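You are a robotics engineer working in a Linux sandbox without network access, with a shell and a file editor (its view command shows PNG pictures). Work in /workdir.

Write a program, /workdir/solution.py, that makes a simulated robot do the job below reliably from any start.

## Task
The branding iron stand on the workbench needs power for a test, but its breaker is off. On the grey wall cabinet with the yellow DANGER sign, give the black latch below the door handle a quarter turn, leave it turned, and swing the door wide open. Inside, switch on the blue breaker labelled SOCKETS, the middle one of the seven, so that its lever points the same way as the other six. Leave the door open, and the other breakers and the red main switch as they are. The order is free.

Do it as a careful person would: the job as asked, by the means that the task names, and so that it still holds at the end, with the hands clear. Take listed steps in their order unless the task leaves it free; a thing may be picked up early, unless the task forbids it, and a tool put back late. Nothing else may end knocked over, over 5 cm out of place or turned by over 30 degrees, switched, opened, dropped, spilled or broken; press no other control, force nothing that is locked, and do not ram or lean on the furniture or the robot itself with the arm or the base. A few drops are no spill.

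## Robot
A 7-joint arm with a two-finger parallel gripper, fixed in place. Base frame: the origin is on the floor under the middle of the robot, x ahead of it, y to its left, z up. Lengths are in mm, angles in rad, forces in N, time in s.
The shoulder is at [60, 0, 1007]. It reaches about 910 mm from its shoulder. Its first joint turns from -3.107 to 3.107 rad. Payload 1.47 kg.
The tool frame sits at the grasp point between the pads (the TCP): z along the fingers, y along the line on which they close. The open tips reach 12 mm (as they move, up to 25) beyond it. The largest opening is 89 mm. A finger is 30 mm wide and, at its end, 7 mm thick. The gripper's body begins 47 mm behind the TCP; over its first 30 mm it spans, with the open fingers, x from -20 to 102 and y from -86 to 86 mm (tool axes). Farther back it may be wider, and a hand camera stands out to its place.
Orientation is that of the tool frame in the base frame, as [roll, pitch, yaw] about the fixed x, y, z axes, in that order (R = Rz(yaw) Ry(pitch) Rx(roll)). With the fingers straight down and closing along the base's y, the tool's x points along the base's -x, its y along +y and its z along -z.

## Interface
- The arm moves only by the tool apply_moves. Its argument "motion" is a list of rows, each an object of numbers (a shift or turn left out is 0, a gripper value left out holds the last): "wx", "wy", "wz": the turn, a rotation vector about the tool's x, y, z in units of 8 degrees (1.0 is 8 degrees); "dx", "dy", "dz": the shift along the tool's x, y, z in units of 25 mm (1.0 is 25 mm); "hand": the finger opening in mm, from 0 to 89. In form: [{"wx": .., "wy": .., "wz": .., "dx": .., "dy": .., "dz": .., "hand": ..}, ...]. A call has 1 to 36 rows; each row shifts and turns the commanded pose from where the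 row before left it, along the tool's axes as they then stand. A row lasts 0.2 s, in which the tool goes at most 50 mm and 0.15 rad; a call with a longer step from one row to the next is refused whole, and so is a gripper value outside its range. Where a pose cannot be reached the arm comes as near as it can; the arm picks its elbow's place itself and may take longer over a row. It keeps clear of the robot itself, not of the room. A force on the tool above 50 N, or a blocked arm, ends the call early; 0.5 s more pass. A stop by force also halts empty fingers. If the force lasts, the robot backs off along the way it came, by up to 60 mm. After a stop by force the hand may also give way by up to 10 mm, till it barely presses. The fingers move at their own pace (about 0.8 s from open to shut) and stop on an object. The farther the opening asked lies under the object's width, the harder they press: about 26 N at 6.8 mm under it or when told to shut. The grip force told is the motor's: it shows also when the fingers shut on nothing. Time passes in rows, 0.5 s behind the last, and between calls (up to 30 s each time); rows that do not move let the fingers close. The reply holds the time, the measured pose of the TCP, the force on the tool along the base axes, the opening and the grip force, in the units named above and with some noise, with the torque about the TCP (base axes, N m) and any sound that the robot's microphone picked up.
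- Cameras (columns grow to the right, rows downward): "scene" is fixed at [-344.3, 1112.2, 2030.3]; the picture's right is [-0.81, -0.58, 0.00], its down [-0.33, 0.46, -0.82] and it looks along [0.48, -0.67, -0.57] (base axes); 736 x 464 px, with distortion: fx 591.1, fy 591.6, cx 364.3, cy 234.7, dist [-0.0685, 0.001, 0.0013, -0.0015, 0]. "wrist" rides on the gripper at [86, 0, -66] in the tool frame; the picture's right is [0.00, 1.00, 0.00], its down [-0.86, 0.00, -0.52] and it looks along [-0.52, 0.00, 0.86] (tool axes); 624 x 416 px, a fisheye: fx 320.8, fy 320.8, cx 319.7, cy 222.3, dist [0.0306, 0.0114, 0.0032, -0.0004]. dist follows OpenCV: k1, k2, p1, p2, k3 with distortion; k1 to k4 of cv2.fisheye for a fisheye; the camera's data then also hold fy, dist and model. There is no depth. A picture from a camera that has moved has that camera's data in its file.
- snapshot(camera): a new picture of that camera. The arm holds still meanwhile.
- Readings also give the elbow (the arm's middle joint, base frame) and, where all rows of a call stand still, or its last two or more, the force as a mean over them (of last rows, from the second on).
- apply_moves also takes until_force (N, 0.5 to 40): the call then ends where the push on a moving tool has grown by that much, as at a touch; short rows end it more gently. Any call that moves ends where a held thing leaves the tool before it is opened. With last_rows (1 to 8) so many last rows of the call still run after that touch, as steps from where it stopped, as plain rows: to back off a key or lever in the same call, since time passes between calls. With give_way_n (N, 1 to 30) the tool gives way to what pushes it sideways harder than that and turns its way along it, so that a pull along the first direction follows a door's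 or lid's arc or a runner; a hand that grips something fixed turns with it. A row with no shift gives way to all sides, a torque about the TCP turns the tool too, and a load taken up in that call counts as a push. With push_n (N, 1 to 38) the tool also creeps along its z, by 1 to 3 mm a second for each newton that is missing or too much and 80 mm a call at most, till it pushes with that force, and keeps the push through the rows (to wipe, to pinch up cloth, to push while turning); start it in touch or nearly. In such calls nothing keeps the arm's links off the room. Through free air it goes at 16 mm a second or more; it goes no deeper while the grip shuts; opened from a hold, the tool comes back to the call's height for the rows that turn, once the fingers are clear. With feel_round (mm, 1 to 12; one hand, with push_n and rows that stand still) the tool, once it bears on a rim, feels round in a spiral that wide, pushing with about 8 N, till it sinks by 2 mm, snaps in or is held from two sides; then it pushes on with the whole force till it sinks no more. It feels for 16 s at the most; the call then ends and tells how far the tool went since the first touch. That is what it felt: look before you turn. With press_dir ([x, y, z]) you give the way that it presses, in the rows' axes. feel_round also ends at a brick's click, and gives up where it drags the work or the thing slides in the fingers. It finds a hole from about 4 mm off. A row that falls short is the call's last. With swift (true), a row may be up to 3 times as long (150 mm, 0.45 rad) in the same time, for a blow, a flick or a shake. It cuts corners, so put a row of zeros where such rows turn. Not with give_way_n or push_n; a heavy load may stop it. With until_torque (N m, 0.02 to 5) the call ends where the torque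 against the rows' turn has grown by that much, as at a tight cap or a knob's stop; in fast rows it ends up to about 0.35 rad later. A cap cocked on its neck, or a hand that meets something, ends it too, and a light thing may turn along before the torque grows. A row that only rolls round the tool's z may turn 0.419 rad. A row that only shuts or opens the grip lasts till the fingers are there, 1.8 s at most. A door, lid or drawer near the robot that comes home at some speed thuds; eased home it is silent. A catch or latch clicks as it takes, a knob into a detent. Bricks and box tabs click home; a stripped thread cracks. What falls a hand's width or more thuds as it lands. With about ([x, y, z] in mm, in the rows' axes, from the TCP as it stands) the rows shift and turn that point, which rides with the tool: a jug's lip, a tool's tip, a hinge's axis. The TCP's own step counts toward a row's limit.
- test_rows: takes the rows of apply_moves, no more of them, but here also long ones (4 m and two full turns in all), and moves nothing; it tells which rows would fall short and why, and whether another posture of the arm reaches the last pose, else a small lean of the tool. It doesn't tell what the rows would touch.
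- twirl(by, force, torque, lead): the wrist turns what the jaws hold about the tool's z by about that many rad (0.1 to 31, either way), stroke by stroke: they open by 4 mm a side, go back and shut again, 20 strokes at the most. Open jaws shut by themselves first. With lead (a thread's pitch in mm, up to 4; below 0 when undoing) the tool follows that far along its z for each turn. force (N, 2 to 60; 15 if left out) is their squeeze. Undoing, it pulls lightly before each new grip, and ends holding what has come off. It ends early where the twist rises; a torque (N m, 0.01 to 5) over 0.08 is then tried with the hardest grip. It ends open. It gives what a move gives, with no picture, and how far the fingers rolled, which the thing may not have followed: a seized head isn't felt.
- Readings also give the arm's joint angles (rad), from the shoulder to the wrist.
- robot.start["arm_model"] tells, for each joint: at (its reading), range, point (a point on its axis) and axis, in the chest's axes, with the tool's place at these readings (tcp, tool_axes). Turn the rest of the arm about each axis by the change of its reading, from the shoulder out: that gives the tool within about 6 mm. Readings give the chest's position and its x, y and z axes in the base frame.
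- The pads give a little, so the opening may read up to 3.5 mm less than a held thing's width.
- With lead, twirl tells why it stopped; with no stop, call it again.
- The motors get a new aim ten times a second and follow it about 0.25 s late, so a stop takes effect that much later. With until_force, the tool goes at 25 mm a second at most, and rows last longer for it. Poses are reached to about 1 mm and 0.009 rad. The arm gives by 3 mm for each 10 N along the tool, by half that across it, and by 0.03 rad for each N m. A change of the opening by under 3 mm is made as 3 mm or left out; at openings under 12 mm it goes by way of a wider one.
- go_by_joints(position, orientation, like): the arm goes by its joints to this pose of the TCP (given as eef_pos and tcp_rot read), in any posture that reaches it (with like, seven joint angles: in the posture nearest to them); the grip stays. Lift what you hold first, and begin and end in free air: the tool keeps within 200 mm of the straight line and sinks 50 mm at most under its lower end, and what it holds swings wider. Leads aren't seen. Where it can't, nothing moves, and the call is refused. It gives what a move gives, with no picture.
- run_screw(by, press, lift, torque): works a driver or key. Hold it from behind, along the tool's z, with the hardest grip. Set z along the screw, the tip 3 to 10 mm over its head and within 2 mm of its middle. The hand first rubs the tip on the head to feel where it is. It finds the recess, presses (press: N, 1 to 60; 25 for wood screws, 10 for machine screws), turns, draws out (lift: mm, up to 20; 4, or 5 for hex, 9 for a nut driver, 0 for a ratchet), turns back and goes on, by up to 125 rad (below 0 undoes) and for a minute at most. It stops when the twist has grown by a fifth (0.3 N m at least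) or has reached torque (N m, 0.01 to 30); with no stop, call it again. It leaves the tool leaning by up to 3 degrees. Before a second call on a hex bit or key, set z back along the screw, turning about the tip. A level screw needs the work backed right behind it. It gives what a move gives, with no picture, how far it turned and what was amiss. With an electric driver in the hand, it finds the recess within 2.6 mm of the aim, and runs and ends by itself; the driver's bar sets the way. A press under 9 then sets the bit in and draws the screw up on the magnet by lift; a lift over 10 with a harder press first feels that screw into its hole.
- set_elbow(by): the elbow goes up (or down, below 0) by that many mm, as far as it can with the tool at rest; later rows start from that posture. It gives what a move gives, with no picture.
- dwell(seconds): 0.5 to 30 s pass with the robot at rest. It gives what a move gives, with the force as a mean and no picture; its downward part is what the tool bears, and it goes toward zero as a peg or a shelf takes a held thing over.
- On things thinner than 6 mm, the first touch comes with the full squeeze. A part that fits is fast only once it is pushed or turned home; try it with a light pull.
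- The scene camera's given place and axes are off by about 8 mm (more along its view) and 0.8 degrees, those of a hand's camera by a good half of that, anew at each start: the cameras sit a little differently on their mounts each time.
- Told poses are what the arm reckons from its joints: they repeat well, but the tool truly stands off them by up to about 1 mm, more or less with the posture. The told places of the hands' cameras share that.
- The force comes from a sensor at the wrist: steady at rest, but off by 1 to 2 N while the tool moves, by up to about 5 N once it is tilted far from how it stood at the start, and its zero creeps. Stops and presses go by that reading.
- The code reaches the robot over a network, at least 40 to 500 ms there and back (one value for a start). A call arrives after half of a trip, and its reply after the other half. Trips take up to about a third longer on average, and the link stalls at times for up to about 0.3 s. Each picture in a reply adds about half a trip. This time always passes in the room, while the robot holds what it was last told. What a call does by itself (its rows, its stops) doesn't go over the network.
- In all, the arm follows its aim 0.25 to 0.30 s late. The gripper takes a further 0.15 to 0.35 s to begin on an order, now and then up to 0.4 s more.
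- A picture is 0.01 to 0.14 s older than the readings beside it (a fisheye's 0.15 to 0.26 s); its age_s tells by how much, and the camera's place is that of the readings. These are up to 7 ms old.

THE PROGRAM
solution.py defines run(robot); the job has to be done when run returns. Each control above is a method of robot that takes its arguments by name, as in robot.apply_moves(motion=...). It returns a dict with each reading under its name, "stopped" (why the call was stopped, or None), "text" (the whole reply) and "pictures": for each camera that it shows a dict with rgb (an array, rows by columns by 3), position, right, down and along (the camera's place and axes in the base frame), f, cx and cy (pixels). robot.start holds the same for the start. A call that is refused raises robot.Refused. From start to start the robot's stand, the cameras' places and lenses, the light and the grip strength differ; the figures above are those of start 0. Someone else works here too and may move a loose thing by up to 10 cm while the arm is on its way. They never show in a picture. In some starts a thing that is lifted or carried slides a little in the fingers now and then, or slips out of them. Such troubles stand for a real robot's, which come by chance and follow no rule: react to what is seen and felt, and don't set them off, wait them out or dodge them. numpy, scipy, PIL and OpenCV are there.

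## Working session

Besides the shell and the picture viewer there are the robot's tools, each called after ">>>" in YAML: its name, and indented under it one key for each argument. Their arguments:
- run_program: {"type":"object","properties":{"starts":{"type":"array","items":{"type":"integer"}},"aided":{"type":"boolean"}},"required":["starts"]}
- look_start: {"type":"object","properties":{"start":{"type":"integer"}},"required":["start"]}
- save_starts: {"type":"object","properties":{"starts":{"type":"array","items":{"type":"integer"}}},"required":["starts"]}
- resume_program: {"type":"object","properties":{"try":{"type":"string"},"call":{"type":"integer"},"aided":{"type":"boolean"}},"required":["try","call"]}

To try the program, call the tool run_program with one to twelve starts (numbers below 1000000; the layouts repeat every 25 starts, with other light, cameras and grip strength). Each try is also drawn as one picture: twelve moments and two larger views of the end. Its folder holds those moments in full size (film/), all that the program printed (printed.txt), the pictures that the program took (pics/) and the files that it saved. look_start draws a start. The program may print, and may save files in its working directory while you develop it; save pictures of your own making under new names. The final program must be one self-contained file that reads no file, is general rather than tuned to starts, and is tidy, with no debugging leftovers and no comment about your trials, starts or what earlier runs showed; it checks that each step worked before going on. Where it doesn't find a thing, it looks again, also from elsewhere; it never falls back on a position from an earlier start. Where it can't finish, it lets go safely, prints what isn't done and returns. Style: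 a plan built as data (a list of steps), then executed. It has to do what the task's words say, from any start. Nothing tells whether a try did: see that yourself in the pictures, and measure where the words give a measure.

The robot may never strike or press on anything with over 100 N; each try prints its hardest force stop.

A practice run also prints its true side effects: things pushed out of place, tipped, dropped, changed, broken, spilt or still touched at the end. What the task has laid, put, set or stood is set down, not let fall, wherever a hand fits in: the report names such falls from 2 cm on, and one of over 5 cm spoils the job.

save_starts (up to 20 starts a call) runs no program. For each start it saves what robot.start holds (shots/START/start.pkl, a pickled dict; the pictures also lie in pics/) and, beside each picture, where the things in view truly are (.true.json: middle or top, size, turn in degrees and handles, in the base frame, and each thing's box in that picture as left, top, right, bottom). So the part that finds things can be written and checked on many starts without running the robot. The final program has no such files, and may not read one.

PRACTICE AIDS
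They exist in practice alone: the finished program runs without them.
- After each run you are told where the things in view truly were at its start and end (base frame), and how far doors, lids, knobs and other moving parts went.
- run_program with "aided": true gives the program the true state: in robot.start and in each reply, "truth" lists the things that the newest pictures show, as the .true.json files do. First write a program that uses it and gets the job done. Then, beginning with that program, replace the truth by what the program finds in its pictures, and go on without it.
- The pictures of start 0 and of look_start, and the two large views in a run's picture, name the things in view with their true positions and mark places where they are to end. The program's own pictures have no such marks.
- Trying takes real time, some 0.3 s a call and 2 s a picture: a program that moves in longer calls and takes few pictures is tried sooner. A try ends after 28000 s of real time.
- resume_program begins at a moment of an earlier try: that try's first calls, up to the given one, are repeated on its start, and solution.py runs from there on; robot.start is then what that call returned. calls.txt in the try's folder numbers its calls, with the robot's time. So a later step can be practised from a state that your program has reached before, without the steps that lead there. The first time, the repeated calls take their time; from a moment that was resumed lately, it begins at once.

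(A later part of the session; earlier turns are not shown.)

View /workdir/pics/m2.png

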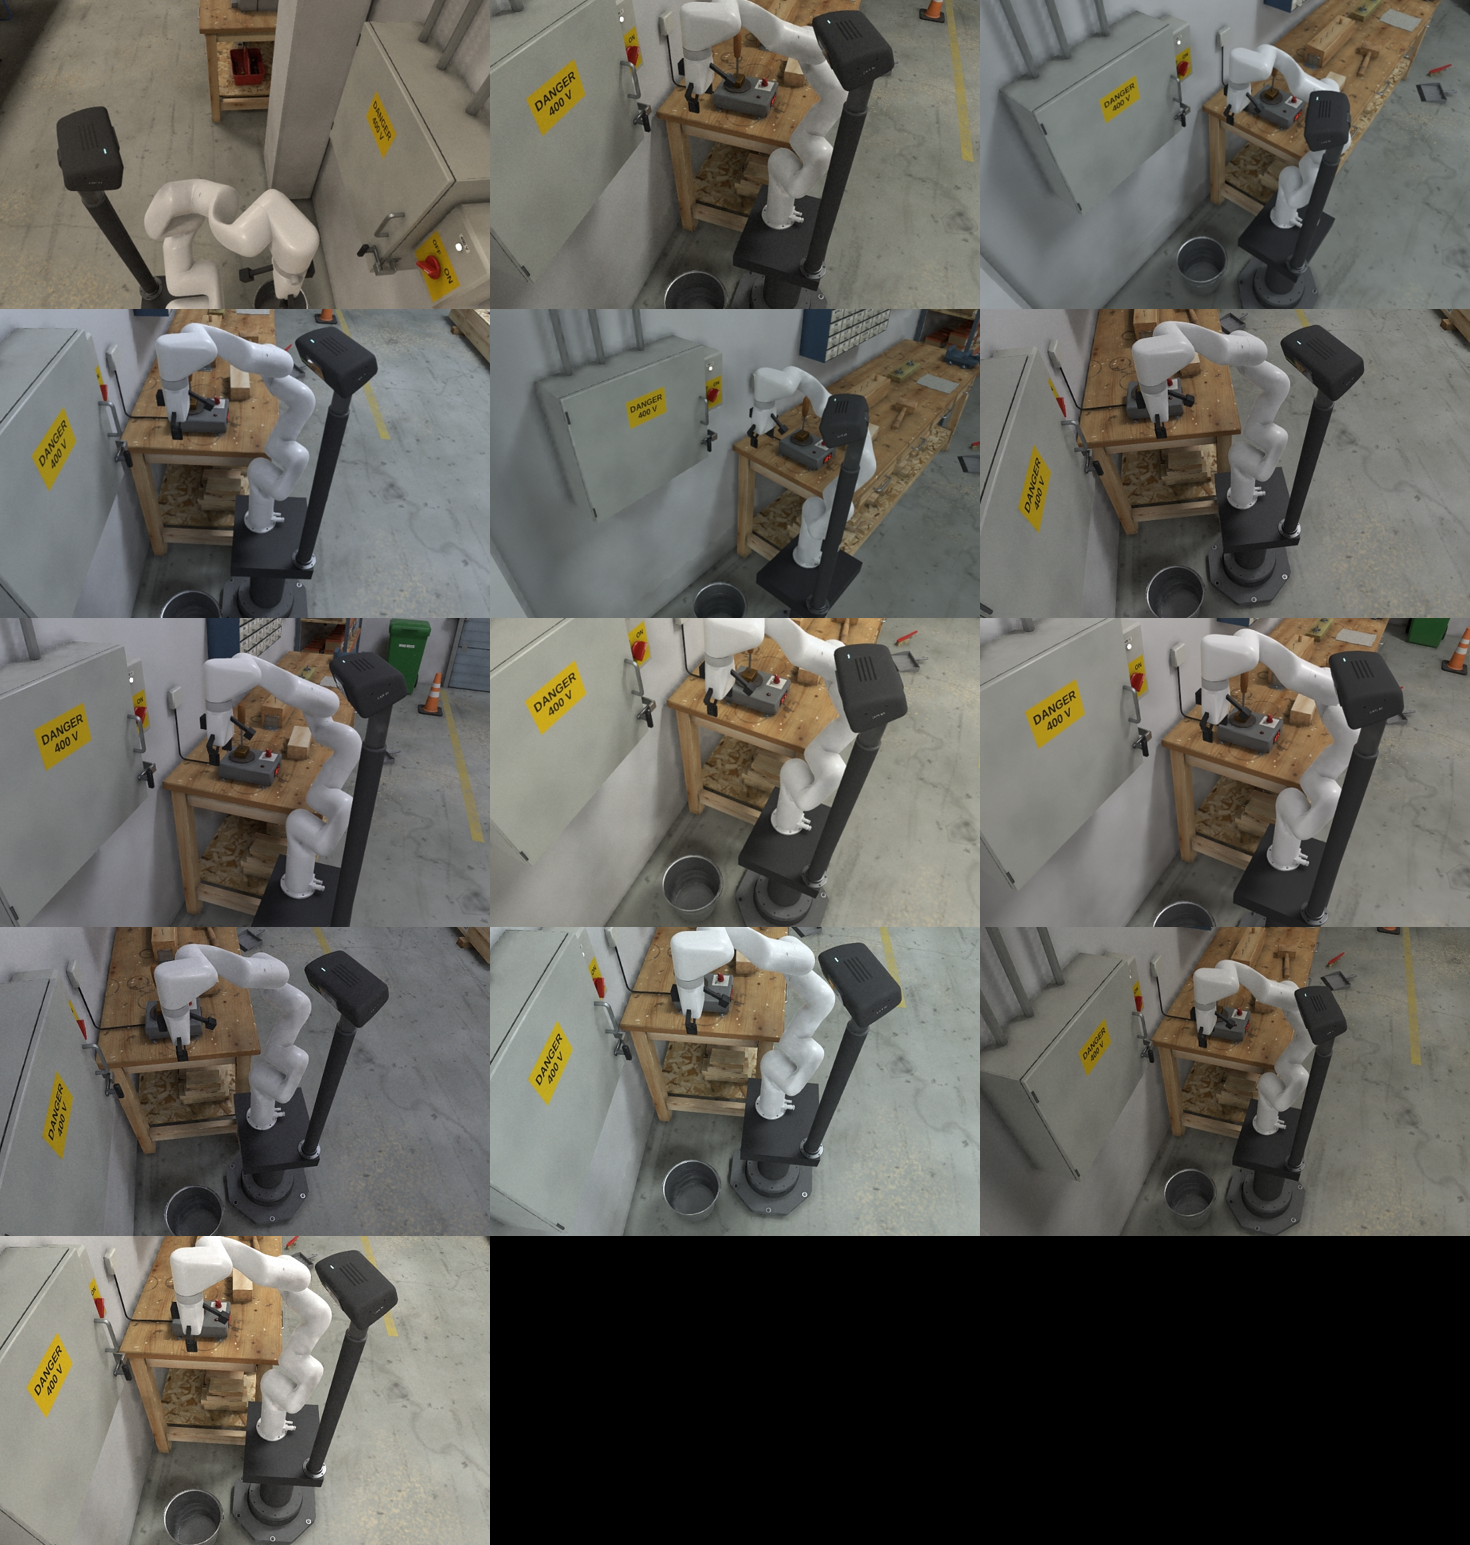

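View /workdir/pics/z.png

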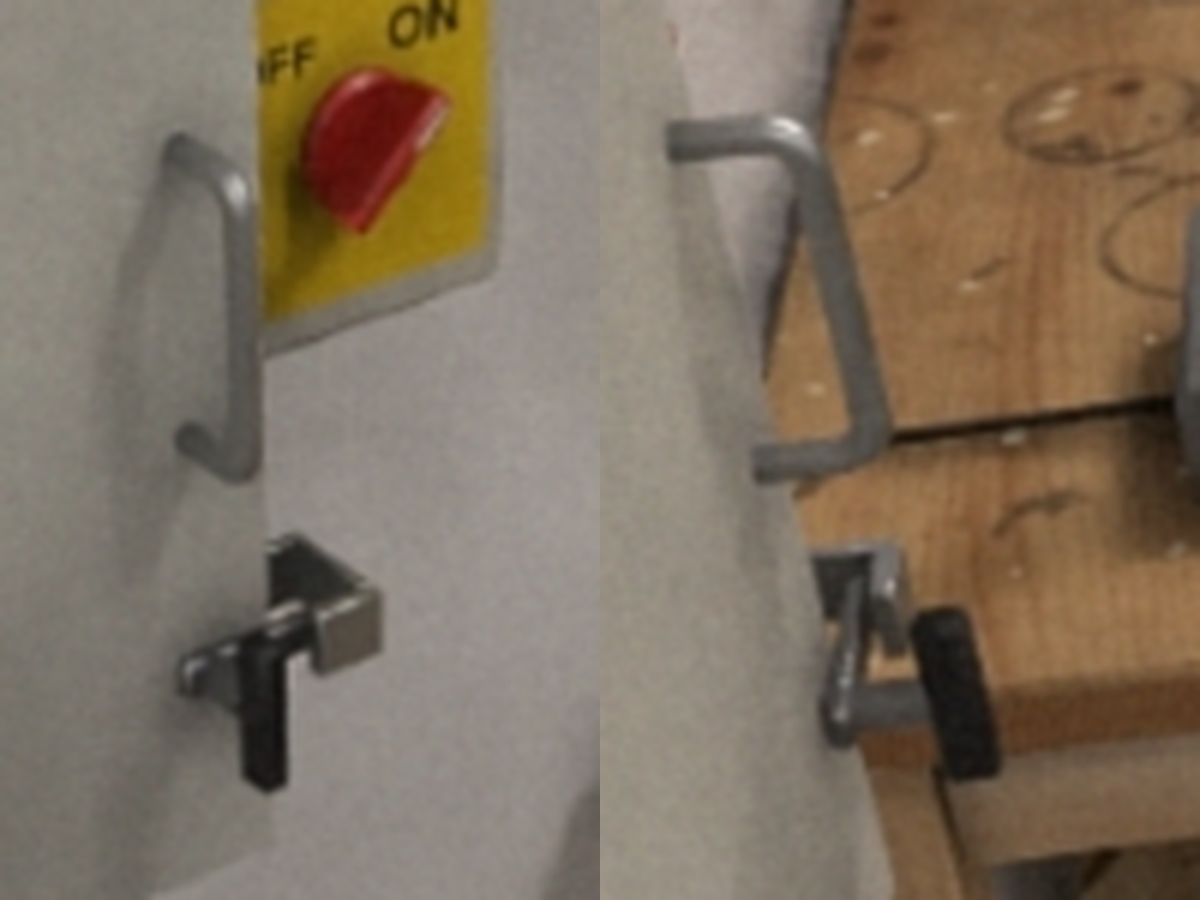

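```bash
mkdir -p /workdir/dev; cd /workdir/dev; cat > kin.py <<'E'
import numpy as np, pickle, cv2, json
from scipy.spatial.transform import Rotation as Rot
from scipy.optimize import least_squares
def load(s): return pickle.load(open(f'/workdir/shots/{s}/start.pkl','rb'))
def rodr(a,t):
    K=np.array([[0,-a[2],a[1]],[a[2],0,-a[0]],[-a[1],a[0],0]])
    return np.eye(3)+np.sin(t)*K+(1-np.cos(t))*K@K
class Arm:
    def __init__(s,start):
        m=start['arm_model']; c=np.array(start['chest position'])
        s.at=np.array(m['at']); s.rng=np.array(m['range'])
        s.pt=np.array(m['point'])+c; s.ax=np.array(m['axis']); s.ax/=np.linalg.norm(s.ax,axis=1)[:,None]
        s.tcp=np.array(m['tcp'])+c; s.R=np.array(m['tool_axes']).T
    def fk(s,q):
        R=np.eye(3);t=np.zeros(3);P=[];A=[]
        for i in range(7):
            P.append(R@s.pt[i]+t);A.append(R@s.ax[i])
            r=rodr(s.ax[i],q[i]-s.at[i])
            t=t+R@(s.pt[i]-r@s.pt[i]);R=R@r
        return R@s.tcp+t,R@s.R,np.array(P),np.array(A)
    def jac(s,q):
        p,R,P,A=s.fk(q)
        return p,R,np.vstack([np.cross(A,p-P).T,A.T]),P
    def ik(s,p,R,q0,it=100):
        q=np.array(q0,float);W=np.array([1/300]*3+[1]*3)
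        for _ in range(it):
            pp,RR,J,P=s.jac(q)
            e=np.r_[p-pp,Rot.from_matrix(R@RR.T).as_rotvec()]*W
            if np.linalg.norm(e)<1e-4: return q
            J=J*W[:,None]
            d=J.T@np.linalg.solve(J@J.T+1e-3*np.eye(6),e)
            d*=min(1,.3/np.abs(d).max())
            q=np.clip(q+d,s.rng[:,0],s.rng[:,1])
        return None
def K(c): return np.array([[c['f'],0,c['cx']],[0,c.get('fy',c['f']),c['cy']],[0,0,1.]])
def Rc(c): return np.array([c['right'],c['down'],c['along']],float)
def proj(c,P):
    P=np.atleast_2d(np.array(P,float)); Q=(P-np.array(c['position']))@Rc(c).T
    if c['model']=='fisheye':
        r=np.hypot(Q[:,0],Q[:,1]);th=np.arctan2(r,Q[:,2]);k=c['dist']
        d=th*(1+k[0]*th**2+k[1]*th**4+k[2]*th**6+k[3]*th**8)/np.maximum(r,1e-9)
        return np.c_[c['f']*Q[:,0]*d+c['cx'],c['fy']*Q[:,1]*d+c['cy']]
    return cv2.projectPoints(Q,np.zeros(3),np.zeros(3),K(c),np.array(c['dist'],float))[0][:,0]
def ray(c,uv):
    uv=np.array(uv,float).reshape(-1,1,2)
    if c['model']=='fisheye': n=cv2.fisheye.undistortPoints(uv,K(c),np.array(c['dist'],float))
    else: n=cv2.undistortPoints(uv,K(c),np.array(c['dist'],float))
    d=np.c_[n[:,0],np.ones(len(n))]@Rc(c)
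    return d/np.linalg.norm(d,axis=1)[:,None]
def tri(os,ds):
    A=np.zeros((3,3));b=np.zeros(3)
    for o,d in zip(os,ds):
        M=np.eye(3)-np.outer(d,d);A+=M;b+=M@o
    p=np.linalg.solve(A,b)
    return p,[round(float(np.linalg.norm(np.cross(p-o,d))),1) for o,d in zip(os,ds)]
def tool(yaw,pitch=0,roll=0):
    """z along heading yaw, dipped by pitch; x up at roll 0 (degrees)"""
    B=np.array([[0,0,1],[0,-1,0],[1,0,0]],float)
    return Rot.from_euler('ZY',[yaw,pitch],degrees=True).as_matrix()@B@Rot.from_euler('z',roll,degrees=True).as_matrix()
E
cat > t1.py <<'E'
from kin import *
np.set_printoptions(precision=2,suppress=True)
X={s:json.load(open(f'../shots/{s}/pics/000_scene.true.json'))['things'][0]['pivot'][0] for s in range(25)}
def T(obs,shift=True):
    os=[];ds=[]
    for s,uv in obs:
        c=load(s)['pictures']['scene']; os.append(c['position']-(np.array([X[s]-572,0,0]) if shift else 0)); ds.append(ray(c,uv)[0])
    return tri(os,ds)
print('bench corner wall',T([(0,(328,214)),(2,(205,262)),(5,(311,145)),(6,(337,159)),(7,(307,157))]))
print('iron top',T([(3,(268,113)),(11,(543,104)),(5,(444,53))]))
print('iron block',T([(3,(274,180)),(2,(309,201)),(5,(433,130)),(7,(412,127))]))
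print('mast foot',T([(0,(492,455)),(1,(456,325)),(2,(489,445)),(3,(492,402)),(4,(455,310))],False))
print('mast head',T([(0,(537,160)),(1,(515,85)),(2,(535,90)),(3,(545,75)),(4,(510,75))],False))
A=Arm(load(1))
for s in (0,1,2,18):
    d=load(s);p,R,P,Ax=A.fk(d['joint angles']);print(p,d['eef_pos'],P[3],d['elbow'])
p,R,P,Ax=A.fk(np.zeros(7));print(p,R,P,Ax,sep='\n')
E
python3 t1.py
```

```text
bench corner wall (array([ 658.19, -161.23,  961.63]), [15.8, 24.6, 3.6, 18.6, 23.5])
iron top (array([ 411.91, -392.75, 1237.6 ]), [14.8, 10.6, 23.5])
iron block (array([ 408.4 , -371.56, 1035.27]), [22.5, 9.0, 35.2, 22.0])
mast foot (array([-91.27, 191.76, 772.99]), [25.6, 4.9, 4.9, 17.8, 16.6])
mast head (array([ -61.74,  205.05, 1560.91]), [4.7, 5.3, 14.6, 9.3, 7.1])
[ 327.47    4.36 1229.28] [327.1, 4.1, 1229.3] [  79.01  203.8  1222.98] [78.9, 204.0, 1223.1]
[ 324.94   33.59 1229.98] [325.0, 33.8, 1229.7] [ -15.94  -98.12 1277.71] [-15.9, -98.0, 1278.0]
[ 326.19   16.79 1229.72] [326.3, 17.4, 1229.6] [ -18.34 -101.36 1275.83] [-17.9, -101.0, 1276.1]
[ 326.85   17.84 1228.8 ] [327.0, 18.1, 1229.3] [   2.71 -133.61 1266.91] [2.9, -132.9, 1267.1]
[ -40.89   -0.24 1889.2 ]
[[-1.  0.  0.]
 [-0. -1.  0.]
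 [ 0.  0.  1.]]
[[  59.9    -0.2  1007.  ]
 [  59.9    -0.2  1007.  ]
 [  59.87   -0.17 1300.  ]
 [ 112.46   -0.18 1300.02]
 [  35.01   -0.22 1642.42]
 [  35.01   -0.22 1642.42]
 [ -40.99   -0.23 1739.4 ]]
[[ 0.  0.  1.]
 [-0.  1.  0.]
 [ 0. -0.  1.]
 [-0.  1. -0.]
 [-0.  0.  1.]
 [-0.  1.  0.]
 [ 0.  0.  1.]]
```

```bash
cd /workdir/dev; cat > t2.py <<'E'
from kin import *
np.set_printoptions(precision=2,suppress=True,linewidth=150)
A=Arm(load(1))
rng=np.random.default_rng(0)
def sols(p,R,n=60):
    out=[]
    for _ in range(n):
        q0=rng.uniform(A.rng[:,0],A.rng[:,1])
        q=A.ik(np.array(p,float),R,q0)
        if q is None: continue
        out.append(q)
    return out
import sys
for name,p,R in [('look',(330,100,1330),tool(0)),('latch',(475,105,1150),tool(0))]:
    print(name)
    for q in sorted(sols(p,R),key=lambda q:q[0]):
        P=A.fk(q)[2]
        if P[3][1]<0 and np.all(np.minimum(q-A.rng[:,0],A.rng[:,1]-q)>.15): print(q,P[3],P[5])
E
python3 t2.py
python3 - <<'E'
import sys; sys.path.insert(0,'/workdir/dev')
from kin import *
from PIL import Image, ImageDraw
W=Image.new('RGB',(736*2,464*2))
for k,s in enumerate([0,1,12,18]):
    c=load(s)['pictures']['scene'];im=Image.fromarray(c['rgb']);d=ImageDraw.Draw(im)
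    uv=proj(c,[(-85,195,z) for z in np.arange(750,1700,50)])
    for u,v in uv:d.ellipse([u-2,v-2,u+2,v+2],fill='red')
    uv=proj(c,[(60,0,z) for z in np.arange(740,1010,50)])
    for u,v in uv:d.ellipse([u-2,v-2,u+2,v+2],fill='blue')
    W.paste(im,(k%2*736,k//2*464))
W.save('/workdir/pics/mast.png')
E
```

```text
look
[ 0.36 -1.35  0.09  2.65 -0.93  0.48  0.97] [-198.24  -92.97 1122.69] [  83.24   37.29 1287.13]
[ 0.58 -0.89  0.38  2.31  1.97 -0.86 -1.72] [-116.33  -90.93 1229.12] [  83.23  175.18 1341.36]
[ 2.02 -1.38 -0.11  2.6  -1.83  1.93  1.2 ] [ 185.97 -248.1  1113.2 ] [  83.24   29.24 1302.33]
[ 2.48 -1.45 -0.15  2.64 -2.11  2.32  1.04] [ 288.6  -170.05 1093.43] [  83.24   34.57 1291.4 ]
[ 2.56 -1.47 -0.15  2.65 -2.19  2.39  0.99] [ 303.21 -150.89 1088.95] [  83.24   36.54 1288.24]
[ 2.9  -1.55 -0.22  2.7  -2.64  2.62  0.66] [ 345.75  -58.94 1065.83] [  83.24   53.31 1270.09]
latch
[-2.78  0.4  -2.85  2.85  0.78 -0.98 -0.37] [  -8.06   -9.39 1296.71] [ 228.24  132.16 1079.08]
[-2.29  0.9   2.72  2.77 -2.28  0.76  2.06] [ -55.62 -164.63 1226.67] [ 228.23   37.82 1185.66]
[-1.85  1.17  2.42  2.83 -2.32  1.09  1.75] [  22.72 -254.32 1157.58] [ 228.24   30.22 1163.64]
[-1.82  1.2   2.4   2.83 -2.33  1.11  1.73] [  29.55 -259.26 1150.53] [ 228.24   29.93 1161.93]
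[-1.36  1.78  2.16  2.91 -2.61  1.58  1.23] [ 163.91 -277.24  974.32] [ 228.23   33.26 1124.94]
[ 0.43 -0.39  0.23  2.84  0.79 -1.   -0.39] [  -3.13  -15.31 1297.56] [ 228.24  133.98 1079.8 ]
[ 0.71 -0.85 -0.31  2.76 -2.29  0.67  2.15] [ -71.93 -134.79 1237.5 ] [ 228.24   41.39 1191.67]
[ 0.85 -0.9  -0.42  2.77 -2.28  0.75  2.06] [ -56.3  -163.48 1227.14] [ 228.22   37.97 1185.88]
[ 1.27 -1.16 -0.71  2.83 -2.32  1.07  1.76] [  18.78 -251.31 1161.52] [ 228.23   30.4  1164.62]
[ 1.5  -1.39 -0.84  2.86 -2.39  1.29  1.57] [  78.45 -283.83 1095.5 ] [ 228.24   29.   1149.71]
```

View /workdir/pics/mast.png

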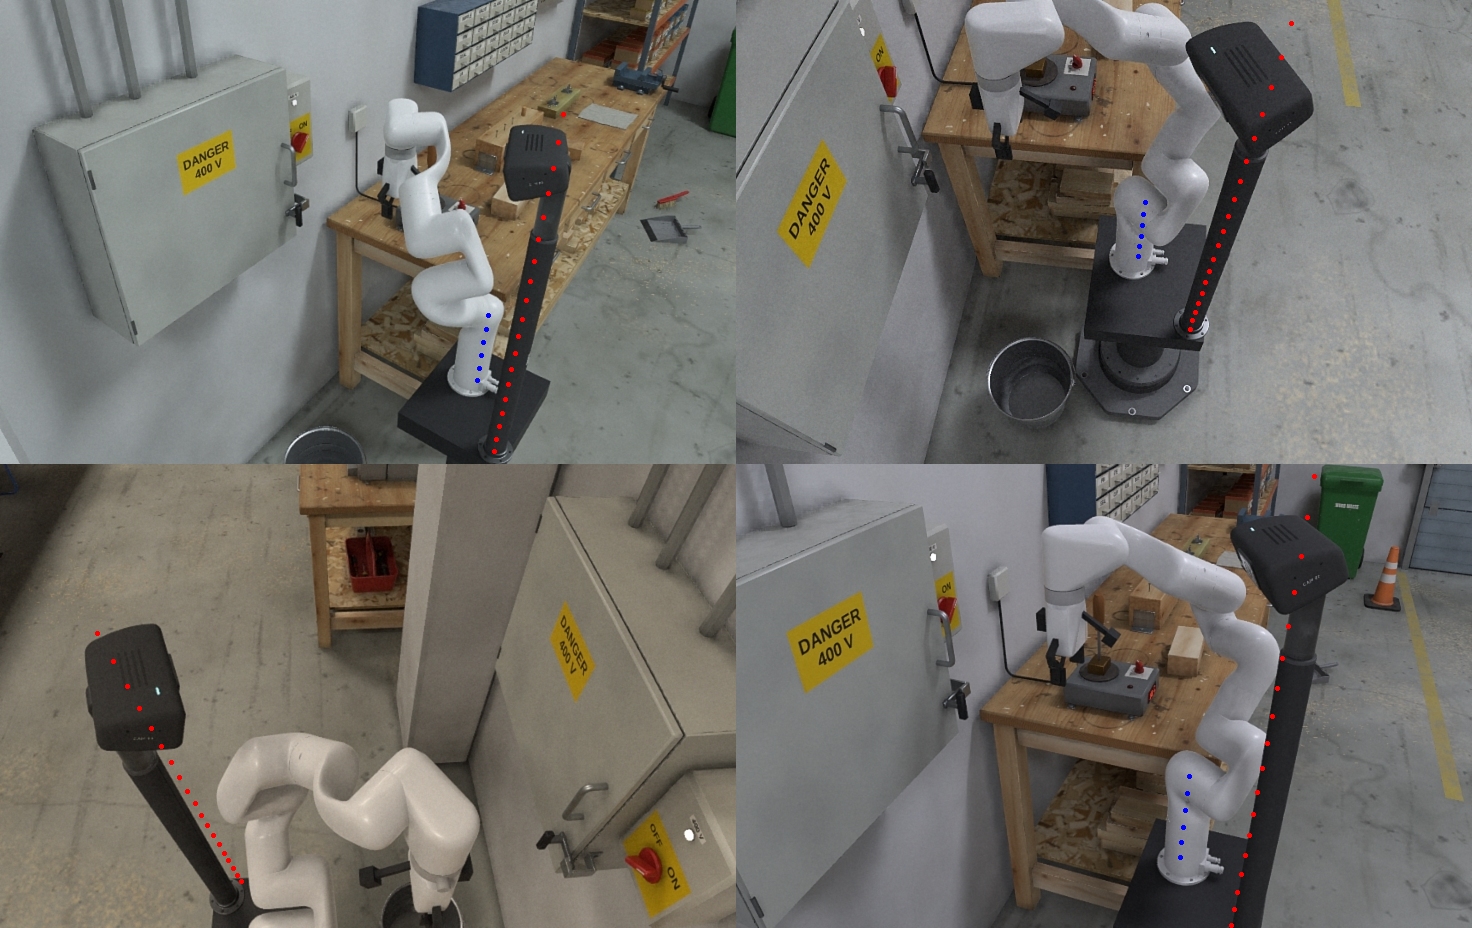

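```bash
cd /workdir; cat > dev/base.py <<'E'
import sys, pickle
sys.path.insert(0,'/workdir/dev')
from kin import *
np.set_printoptions(precision=2,suppress=True,linewidth=170)
class H:
    def __init__(s,robot):
        s.r=robot; s.last=robot.start; s.shots=[]
    def pose(s):
        return np.array(s.last['eef_pos'],float),Rot.from_euler('xyz',s.last['tcp_rot']).as_matrix()
    def show(s,tag):
        l=s.last;p,R=s.pose()
        print(tag,'t',l['time_s'],'p',p,'z',R[:,2],'x',R[:,0],'q',l['joint angles'],'el',l['elbow'],'F',l['force'],'T',l['ft_torque'],'w',l['grip_width'],l['grasp_force'],'stop',l['stopped'])
    def rows(s,poses,step=25,turn=.12,hand=None):
        p,R=s.pose();out=[]
        for P,Q in poses:
            P=np.array(P,float);rv=Rot.from_matrix(R.T@Q).as_rotvec()
            n=int(max(1,np.ceil(np.linalg.norm(P-p)/step),np.ceil(np.linalg.norm(rv)/turn)))
            dp=(P-p)/n;dR=Rot.from_rotvec(rv/n).as_matrix()
            for i in range(n):
                d=R.T@dp/25;w=np.degrees(rv/n)/8
                row=dict(dx=d[0],dy=d[1],dz=d[2],wx=w[0],wy=w[1],wz=w[2])
                if hand is not None: row['hand']=hand
                out.append({k:float(v) for k,v in row.items()});R=R@dR
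            p=P
        return out
    def move(s,poses,tag='',step=25,turn=.12,hand=None,text=False,**kw):
        rows=s.rows(poses,step,turn,hand)
        for i in range(0,len(rows),36):
            s.last=s.r.apply_moves(motion=rows[i:i+36],**kw)
            s.show(tag)
            if text: print(s.last['text'])
            if s.last['stopped']: break
        return s.last
    def test(s,poses,step=25,turn=.12):
        r=s.r.test_rows(motion=s.rows(poses,step,turn)[:36]);print('TEST',r['text'],{k:v for k,v in r.items() if k not in('text','pictures')});return r
    def joints(s,p,R,like=None,tag='J'):
        kw={} if like is None else dict(like=[float(x) for x in like])
        s.last=s.r.go_by_joints(position=[float(x) for x in p],orientation=[float(x) for x in Rot.from_matrix(R).as_euler('xyz')],**kw);s.show(tag)
    def grip(s,w):
        s.last=s.r.apply_moves(motion=[dict(hand=w)]);s.show('grip')
    def snap(s,cam='wrist'):
        r=s.r.snapshot(camera=cam);s.shots.append((cam,r));return r
    def save(s): pickle.dump(s.shots,open('shots.pkl','wb'))
E
cat > solution.py <<'E'
import sys
sys.path.insert(0,'/workdir/dev')
from base import *
def run(robot):
    h=H(robot)
    print(robot.start.get('truth'))
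    X=522
    p,R=h.pose()
    h.test([((300,50,1400),R)])
    h.move([((300,50,1350),R)],'up',text=True)
    print(h.last.keys(), h.last['pictures'].keys())
    h.move([((330,80,1350),tool(0,60,180))],'p60')
    h.move([((330,80,1350),tool(0,60,90))],'roll')
    h.move([((330,80,1350),tool(0,60,0))],'roll')
    h.move([((330,80,1350),tool(0,30,0))],'p30')
    r=h.snap();print(r['text'],r.keys())
    h.move([((350,100,1350),tool(0,0,0))],'p0')
    h.snap();h.snap('scene')
    h.move([((400,105,1300),tool(0,0,0))],'h')
    h.snap()
    h.test([((420,105,1150),tool(0,0,0))])
    h.move([((420,105,1150),tool(0,0,0))],'l')
    h.snap();h.snap('scene')
    h.test([((420,105,1150),tool(0,0,-90))])
    h.save()
E
```

```text
(no output)
```

>>> run_program:
  starts: [1]
  aided: true

```text
start 1: the program ran to its end; ended at 11 s after 17 calls; force stops 0; side effects: none; picture: runs/004_start1/film.png
truly, at the start (base frame, mm): distribution board door latch middle [496.0, 98.0, 1150.0], turned to -0.0 degrees (shut 0.0, open 90.0); distribution board door middle [530.0, 349.0, 1300.0], turned to 0.0 degrees (shut 0.0, open 110.0); distribution board main switch middle [567.0, -10.0, 1305.0], turned to 90.0 degrees (shut 0.0, open 90.0)
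truly, at the end (base frame, mm): distribution board door latch middle [496.0, 98.0, 1150.0], turned to -0.0 degrees (shut 0.0, open 90.0); distribution board door middle [530.0, 349.0, 1300.0], turned to 0.0 degrees (shut 0.0, open 110.0); distribution board main switch middle [567.0, -10.0, 1305.0], turned to 90.0 degrees (shut 0.0, open 90.0)
truly, parts that move: distribution board door latch turns from 0 (shut) to 90 (open) degrees: -0 at the start, -0 to -0 on the way, -0 at the end; distribution board door turns from 0 (shut) to 110 (open) degrees: 0 at the start, 0 to 0 on the way, 0 at the end; distribution board main switch turns from 0 (shut) to 90 (open) degrees: 90 at the start, 90 to 90 on the way, 90 at the end
 -0.178, 1.471, -1.417, 2.707, -3.063] el [245.2, -93.9, 1220.0] F [-0.2, 0.5, 0.1] T [-0.06, -0.03, -0.02] w 88.8 0.1 stop None
h t 9.4 p [ 329.9   80.1 1349.8] z [ 0.5   0.   -0.87] x [-0.33 -0.92 -0.2 ] q [2.625, -0.946, -0.178, 1.471, -1.417, 2.707, -3.063] el [245.2, -93.9, 1220.0] F [-0.3, 0.3, 0.3] T [-0.04, -0.04, -0.01] w 88.8 0.1 stop None
TEST would fall short: row 1, 2, 3, 4, 5, 6, 7, 8, 9, 10, 11, 12, 13, 14, 15, 16, 17, 18 (row 1: joint 7 at its end (1 is at the shoulder); short by 12.0 mm and 0.122 rad; another posture of the arm reaches the last pose) {'stopped': None, 'would fall short': 'row 1, 2, 3, 4, 5, 6, 7, 8, 9, 10, 11, 12, 13, 14, 15, 16, 17, 18 (row 1: joint 7 at its end (1 is at the shoulder); short by 12.0 mm and 0.122 rad; another posture of the arm reaches the last pose)', 'truth': [{'name': 'distribution board door latch', 'centre': [496.0, 98.0, 1150.0], 'handles': [[481.0, 105.0, 1150.0]], 'moves': 'turns', 'axis': [-1.0, 0.0, 0.0], 'pivot': [522.0, 105.0, 1150.0], 'now': -0.0, 'shut_open': [0.0, 90.0]}, {'name':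 'distribution board door', 'centre': [530.0, 349.0, 1300.0], 'handles': [[486.0, 106.0, 1300.0]], 'moves': 'turns', 'axis': [0.0, 0.0, -1.0], 'pivot': [522.0, 630.0, 1050.0], 'now': 0.0, 'shut_open': [0.0, 110.0]}, {'name': 'distribution board main switch', 'centre': [567.0, -10.0, 1305.0], 'handles': [[558.0, -10.0, 1305.0]], 'moves': 'turns', 'axis': [1.0, 0.0, 0.0], 'pivot': [580.0, -10.0, 1305.0], 'now': 90.0, 'shut_open': [0.0, 90.0]}]}
l t 10.4 p [ 329.9   80.1 1349.8] z [ 0.5   0.   -0.87] x [-0.33 -0.92 -0.2 ] q [2.625, -0.946, -0.178, 1.471, -1.417, 2.707, -3.063] el [245.2, -93.9, 1220.0] F [-0.1, 0.3, 0.1] T [-0.04, -0.02, -0.02] w 88.8 0.0 stop None
TEST every row is in reach {'stopped': None, 'every row is in reach': '', 'truth': [{'name': 'distribution board door latch', 'centre': [496.0, 98.0, 1150.0], 'handles': [[481.0, 105.0, 1150.0]], 'moves': 'turns', 'axis': [-1.0, 0.0, 0.0], 'pivot': [522.0, 105.0, 1150.0], 'now': -0.0, 'shut_open': [0.0, 90.0]}, {'name': 'distribution board door', 'centre': [530.0, 349.0, 1300.0], 'handles': [[486.0, 106.0, 1300.0]], 'moves': 'turns', 'axis': [0.0, 0.0, -1.0], 'pivot': [522.0, 630.0, 1050.0], 'now': 0.0, 'shut_open': [0.0, 110.0]}, {'name': 'distribution board main switch', 'centre': [567.0, -10.0, 1305.0], 'handles': [[558.0, -10.0, 1305.0]], 'moves': 'turns', 'axis': [1.0, 0.0, 0.0], 'pivot': [580.0, -10.0, 1305.0], 'now': 90.0, 'shut_open': [0.0, 90.0]}]}
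```

```bash
cd /workdir; ls runs/004_start1 runs/004_start1/*/; cut -c1-330 runs/004_start1/printed.txt | head -50; cat runs/004_start1/calls.txt | cut -c1-200
```

```text
runs/004_start1:
calls.txt
film
film.png
pics
printed.txt
shots.pkl
solution.py

runs/004_start1/film/:
00_0s.png
01_0s.png
02_6s.png
03_6s.png
04_6s.png
05_9s.png
06_9s.png
07_11s.png
08_11s.png
09_11s.png
10_11s.png
11_11s.png

runs/004_start1/pics/:
000_scene.json
000_scene.png
000_wrist.json
000_wrist.png
008_wrist.json
008_wrist.png
010_wrist.json
010_wrist.png
011_scene.json
011_scene.png
013_wrist.json
013_wrist.png
016_wrist.json
016_wrist.png
017_scene.json
017_scene.png
[{'name': 'distribution board door latch', 'centre': [496.0, 98.0, 1150.0], 'handles': [[481.0, 105.0, 1150.0]], 'moves': 'turns', 'axis': [-1.0, 0.0, 0.0], 'pivot': [522.0, 105.0, 1150.0], 'now': -0.0, 'shut_open': [0.0, 90.0]}, {'name': 'distribution board door', 'centre': [530.0, 349.0, 1300.0], 'handles': [[486.0, 106.0, 130
TEST would fall short: row 7 (row 7: the arm is stretched; short by 15.0 mm and 0.017 rad; no clear posture reaches the last pose from here; it does with the tool turned by [0.367, -0.367, 0.0] rad about the base axes) {'stopped': None, 'would fall short': 'row 7 (row 7: the arm is stretched; short by 15.0 mm and 0.017 rad; no c
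up t 1.6 p [ 299.9   49.8 1350.3] z [ 0.  0. -1.] x [-1.  0. -0.] q [0.798, -0.288, -0.342, 1.061, -0.136, 2.346, -2.766] el [47.9, -38.1, 1302.0] F [-0.4, -0.2, 0.4] T [0.03, -0.07, 0.0] w 88.8 0.0 stop None
time_s: 1.6
eef_pos: [299.9, 49.8, 1350.3]
tcp_rot: [-3.142, 0.004, 3.141]
force: [-0.4, -0.2, 0.4]
ft_torque: [0.03, -0.07, 0.0]
grip_width: 88.8
grasp_force: 0.0
joint angles: [0.798, -0.288, -0.342, 1.061, -0.136, 2.346, -2.766]
elbow: [47.9, -38.1, 1302.0]
joints allow a turn about the tool's z of: [6.283, -0.349]
chest position: [-0.1, -0.2, 1007.0]
chest axes: [[1.0, 0.0, 0.0], [0.0, 1.0, 0.0], [0.0, 0.0, 1.0]]
dict_keys(['stopped', 'text', 'time_s', 'eef_pos', 'tcp_rot', 'force', 'ft_torque', 'grip_width', 'grasp_force', 'joint angles', 'elbow', "joints allow a turn about the tool's z of", 'chest position', 'chest axes', 'truth', 'pictures']) dict_keys([])
p60 t 3.2 p [ 329.6   80.  1349.5] z [ 0.5  -0.01 -0.87] x [-0.87 -0.   -0.5 ] q [0.792, -0.661, -0.089, 1.611, -0.398, 1.766, -2.592] el [-34.2, -101.9, 1269.9] F [0.2, 0.4, 0.0] T [-0.06, 0.01, -0.02] w 88.8 0.0 stop None
roll t 6.0 p [ 330.    80.2 1349.8] z [ 0.5   0.01 -0.87] x [-0.33 -0.92 -0.2 ] q [2.628, -0.949, -0.175, 1.471, -1.417, 2.707, -3.056] el [246.0, -94.0, 1220.1] F [-0.1, 0.6, -0.4] T [-0.1, -0.06, -0.03] w 88.8 0.1 stop None
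roll t 6.8 p [ 329.9   80.1 1349.9] z [ 0.5   0.   -0.87] x [-0.33 -0.92 -0.2 ] q [2.625, -0.946, -0.178, 1.471, -1.417, 2.707, -3.063] el [245.2, -93.9, 1220.0] F [-0.2, 0.3, 0.1] T [-0.03, -0.02, -0.01] w 88.8 0.0 stop None
p30 t 7.6 p [ 329.9   80.1 1349.8] z [ 0.5   0.   -0.87] x [-0.33 -0.92 -0.2 ] q [2.625, -0.946, -0.178, 1.471, -1.417, 2.707, -3.063] el [245.2, -93.9, 1220.0] F [-0.2, 0.3, 0.2] T [-0.04, -0.02, -0.01] w 88.8 0.0 stop None
taken dict_keys(['stopped', 'text', 'taken', 'truth', 'pictures'])
p0 t 8.5 p [ 329.9   80.1 1349.8] z [ 0.5   0.   -0.87] x [-0.33 -0.92 -0.2 ] q [2.625, -0.946, -0.178, 1.471, -1.417, 2.707, -3.063] el [245.2, -93.9, 1220.0] F [-0.2, 0.5, 0.1] T [-0.06, -0.03, -0.02] w 88.8 0.1 stop None
h t 9.4 p [ 329.9   80.1 1349.8] z [ 0.5   0.   -0.87] x [-0.33 -0.92 -0.2 ] q [2.625, -0.946, -0.178, 1.471, -1.417, 2.707, -3.063] el [245.2, -93.9, 1220.0] F [-0.3, 0.3, 0.3] T [-0.04, -0.04, -0.01] w 88.8 0.1 stop None
TEST would fall short: row 1, 2, 3, 4, 5, 6, 7, 8, 9, 10, 11, 12, 13, 14, 15, 16, 17, 18 (row 1: joint 7 at its end (1 is at the shoulder); short by 12.0 mm and 0.122 rad; another posture of the arm reaches the last pose) {'stopped': None, 'would fall short': 'row 1, 2, 3, 4, 5, 6, 7, 8, 9, 10, 11, 12, 13, 14, 15, 16, 17, 18 (ro
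l t 10.4 p [ 329.9   80.1 1349.8] z [ 0.5   0.   -0.87] x [-0.33 -0.92 -0.2 ] q [2.625, -0.946, -0.178, 1.471, -1.417, 2.707, -3.063] el [245.2, -93.9, 1220.0] F [-0.1, 0.3, 0.1] T [-0.04, -0.02, -0.02] w 88.8 0.0 stop None
TEST every row is in reach {'stopped': None, 'every row is in reach': '', 'truth': [{'name': 'distribution board door latch', 'centre': [496.0, 98.0, 1150.0], 'handles': [[481.0, 105.0, 1150.0]], 'moves': 'turns', 'axis': [-1.0, 0.0, 0.0], 'pivot': [522.0, 105.0, 1150.0], 'now': -0.0, 'shut_open': [0.0, 90.0]}, {'name': 'distrib
1 0.1 s test_rows
2 1.6 s apply_moves
3 3.2 s apply_moves
4 6.0 s apply_moves
5 6.8 s apply_moves
6 7.6 s apply_moves
7 7.7 s snapshot
8 8.5 s apply_moves
9 8.6 s snapshot
10 8.6 s snapshot
11 9.4 s apply_moves
12 9.5 s snapshot
13 9.6 s test_rows
14 10.4 s apply_moves
15 10.4 s snapshot
16 10.5 s snapshot
17 10.6 s test_rows
```

View /workdir/runs/004_start1/film.png

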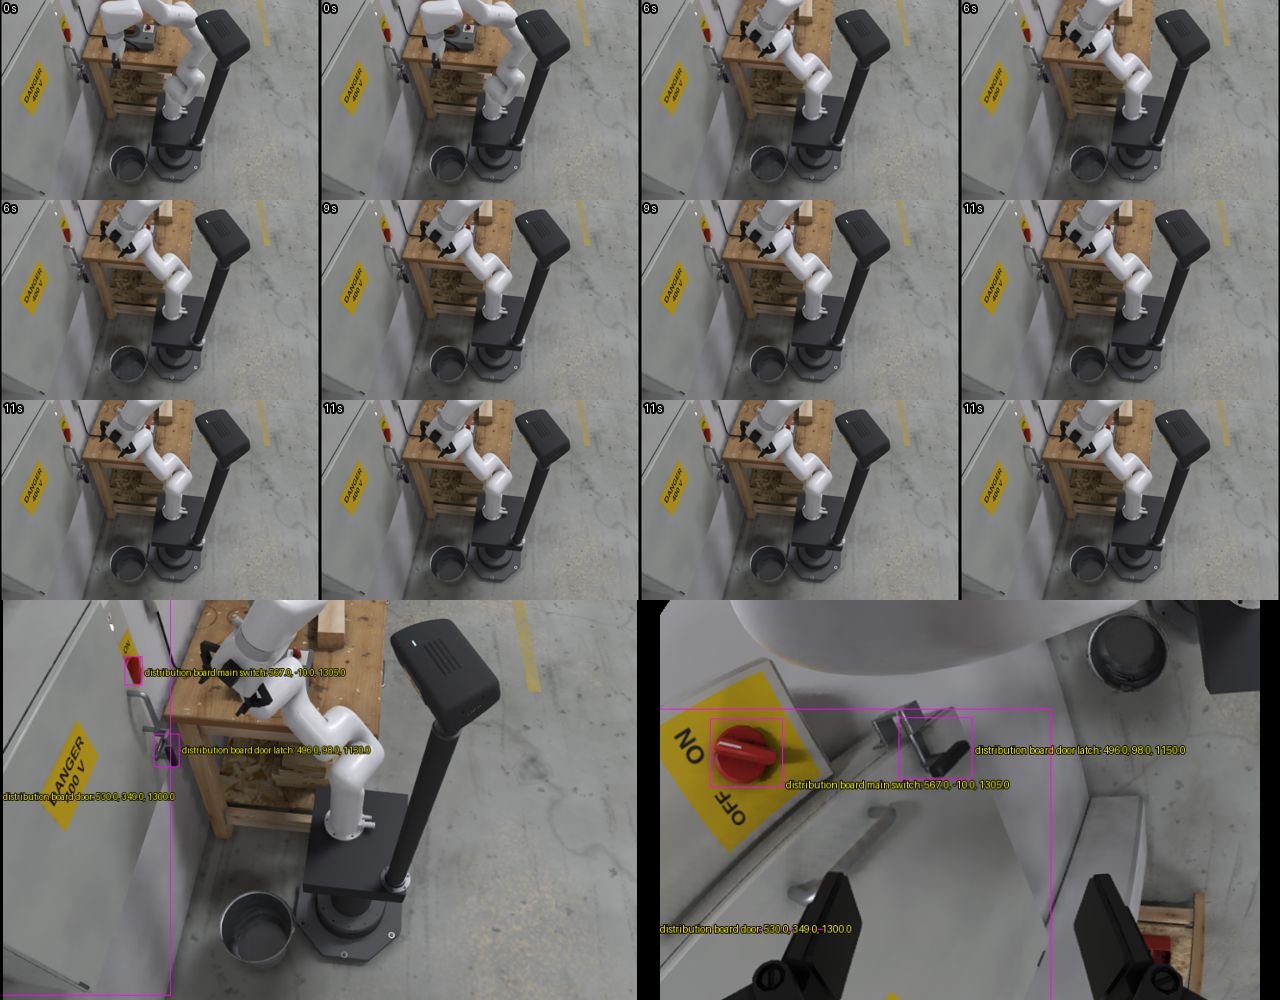

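```bash
cd /workdir/dev; cat > plan.py <<'E'
from kin import *
np.set_printoptions(precision=2,suppress=True,linewidth=170)
A=Arm(load(1))
def follow(q,poses,step=15,turn=.08):
    out=[np.array(q,float)]
    for P,Q in poses:
        p,R,_,_=A.fk(out[-1]);P=np.array(P,float);rv=Rot.from_matrix(R.T@Q).as_rotvec()
        n=int(max(1,np.ceil(np.linalg.norm(P-p)/step),np.ceil(np.linalg.norm(rv)/turn)))
        for i in range(1,n+1):
            q=A.ik(p+(P-p)*i/n,R@Rot.from_rotvec(rv*i/n).as_matrix(),out[-1],30)
            if q is None: return out,False
            out.append(q)
    return out,True
def spheres(q):
    """rough sphere model; returns dict link -> (centres, radius)"""
    p,R,P,Ax=A.fk(q)
    S=P[0];E=P[3];W=P[5];F=P[6]
    L=lambda a,b,n:np.linspace(a,b,n)
    up=Ax[2];fo=Ax[4]
    d={}
    d['base']=(L(S-[0,0,270],S-[0,0,60],5),55)
    d['sh']=(np.array([S+Ax[1]*70,S-Ax[1]*10,S+Ax[1]*70+up*60]),55)
    d['upper']=(L(S+up*120,S+up*230,4),52)
    d['elbow']=(np.array([E+Ax[3]*50,E,E-Ax[3]*50]),52)
    d['fore']=(L(W-fo*270,W-fo*60,6),48)
    d['wrist']=(np.array([W+Ax[5]*40,W,W-Ax[5]*40,p-R[:,2]*247,p-R[:,2]*200]),48)
    z=R[:,2];x=R[:,0];y=R[:,1]
    d['hand']=(np.array([p-z*150,p-z*110,p-z*85+y*30,p-z*85-y*30]),38)
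    d['cam']=(np.array([p-z*75+x*90,p-z*100+x*55]),25)
    return d
def selfclear(q):
    d=spheres(q);m=1e9;who=None
    for a,bs in (('base',['fore','wrist','hand','cam','elbow']),('sh',['fore','wrist','hand','cam']),('upper',['wrist','hand','cam']),('elbow',['hand','cam']),('fore',['cam'])):
        for b in bs:
            c=np.linalg.norm(d[a][0][:,None]-d[b][0][None],axis=2).min()-d[a][1]-d[b][1]
            if c<m:m=c;who=a+'-'+b
    return m,who
def boxd(P,lo,hi):
    c=(np.array(lo)+hi)/2;h=(np.array(hi)-lo)/2;d=np.abs(P-c)-h
    return np.linalg.norm(np.maximum(d,0),axis=1)+np.minimum(d.max(1),0)
def envclear(q,X,th,skip=()):
    d=spheres(q);m=1e9;who=None
    c,s=np.cos(np.radians(th)),np.sin(np.radians(th))
    for k,(C,r) in d.items():
        if k in('base',)+tuple(skip):continue
        v=C-[X,630,0];D=np.c_[v[:,0]*c-v[:,1]*s,v[:,0]*s+v[:,1]*c,v[:,2]]
        obs={'door':boxd(D,[0,-562,1050],[18,0,1550]),'handle':boxd(D,[-47,-570,1120],[0,-495,1365]),
             'mast':boxd(C,[-135,165,700],[-65,225,1480]),'head':boxd(C,[-170,120,1480],[10,270,1650]),
             'bench':boxd(C,[X-650,-2000,0],[X+200,-160,965]),'iron':boxd(C,[X-200,-430,900],[X-130,-340,1260]),
             'switch':boxd(C,[X+35,-70,1220],[X+200,60,1480]),'side':boxd(C,[X+10,55,1050],[X+200,75,1550])}
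        for o,dd in obs.items():
            if dd.min()-r<m:m=dd.min()-r;who=k+'-'+o
    return m,who
def lim(q): return np.minimum(q-A.rng[:,0],A.rng[:,1]-q).min()
def door(X,th,r,n=0,z=1300):
    """point r along the door from the hinge, n outward of its face"""
    t=np.radians(th)
    return np.array([X-r*np.sin(t)-n*np.cos(t),630-r*np.cos(t)+n*np.sin(t),z])
if __name__=='__main__':
    q=load(1)['joint angles'];R=A.fk(q)[1]
    o,ok=follow(q,[((300,50,1350),R)]);print(o[-1])
    o,ok=follow(o[-1],[((330,80,1350),tool(0,60,180))]);print(o[-1])
    for s in (0,1,2,18):
        q=np.array(load(s)['joint angles']);print(selfclear(q),envclear(q,522,0))
E
python3 plan.py
```

```text
[ 0.8  -0.29 -0.34  1.06 -0.14  2.35 -2.77]
[ 0.8  -0.67 -0.09  1.61 -0.4   1.76 -2.59]
(np.float64(74.007104985654), 'fore-cam') (np.float64(50.752347039801464), 'elbow-mast')
(np.float64(77.11628121625083), 'fore-cam') (np.float64(82.90718053353413), 'sh-mast')
(np.float64(76.05861564432345), 'fore-cam') (np.float64(82.8436163914451), 'sh-mast')
(np.float64(76.49674603809873), 'fore-cam') (np.float64(88.60335320204427), 'sh-mast')
```

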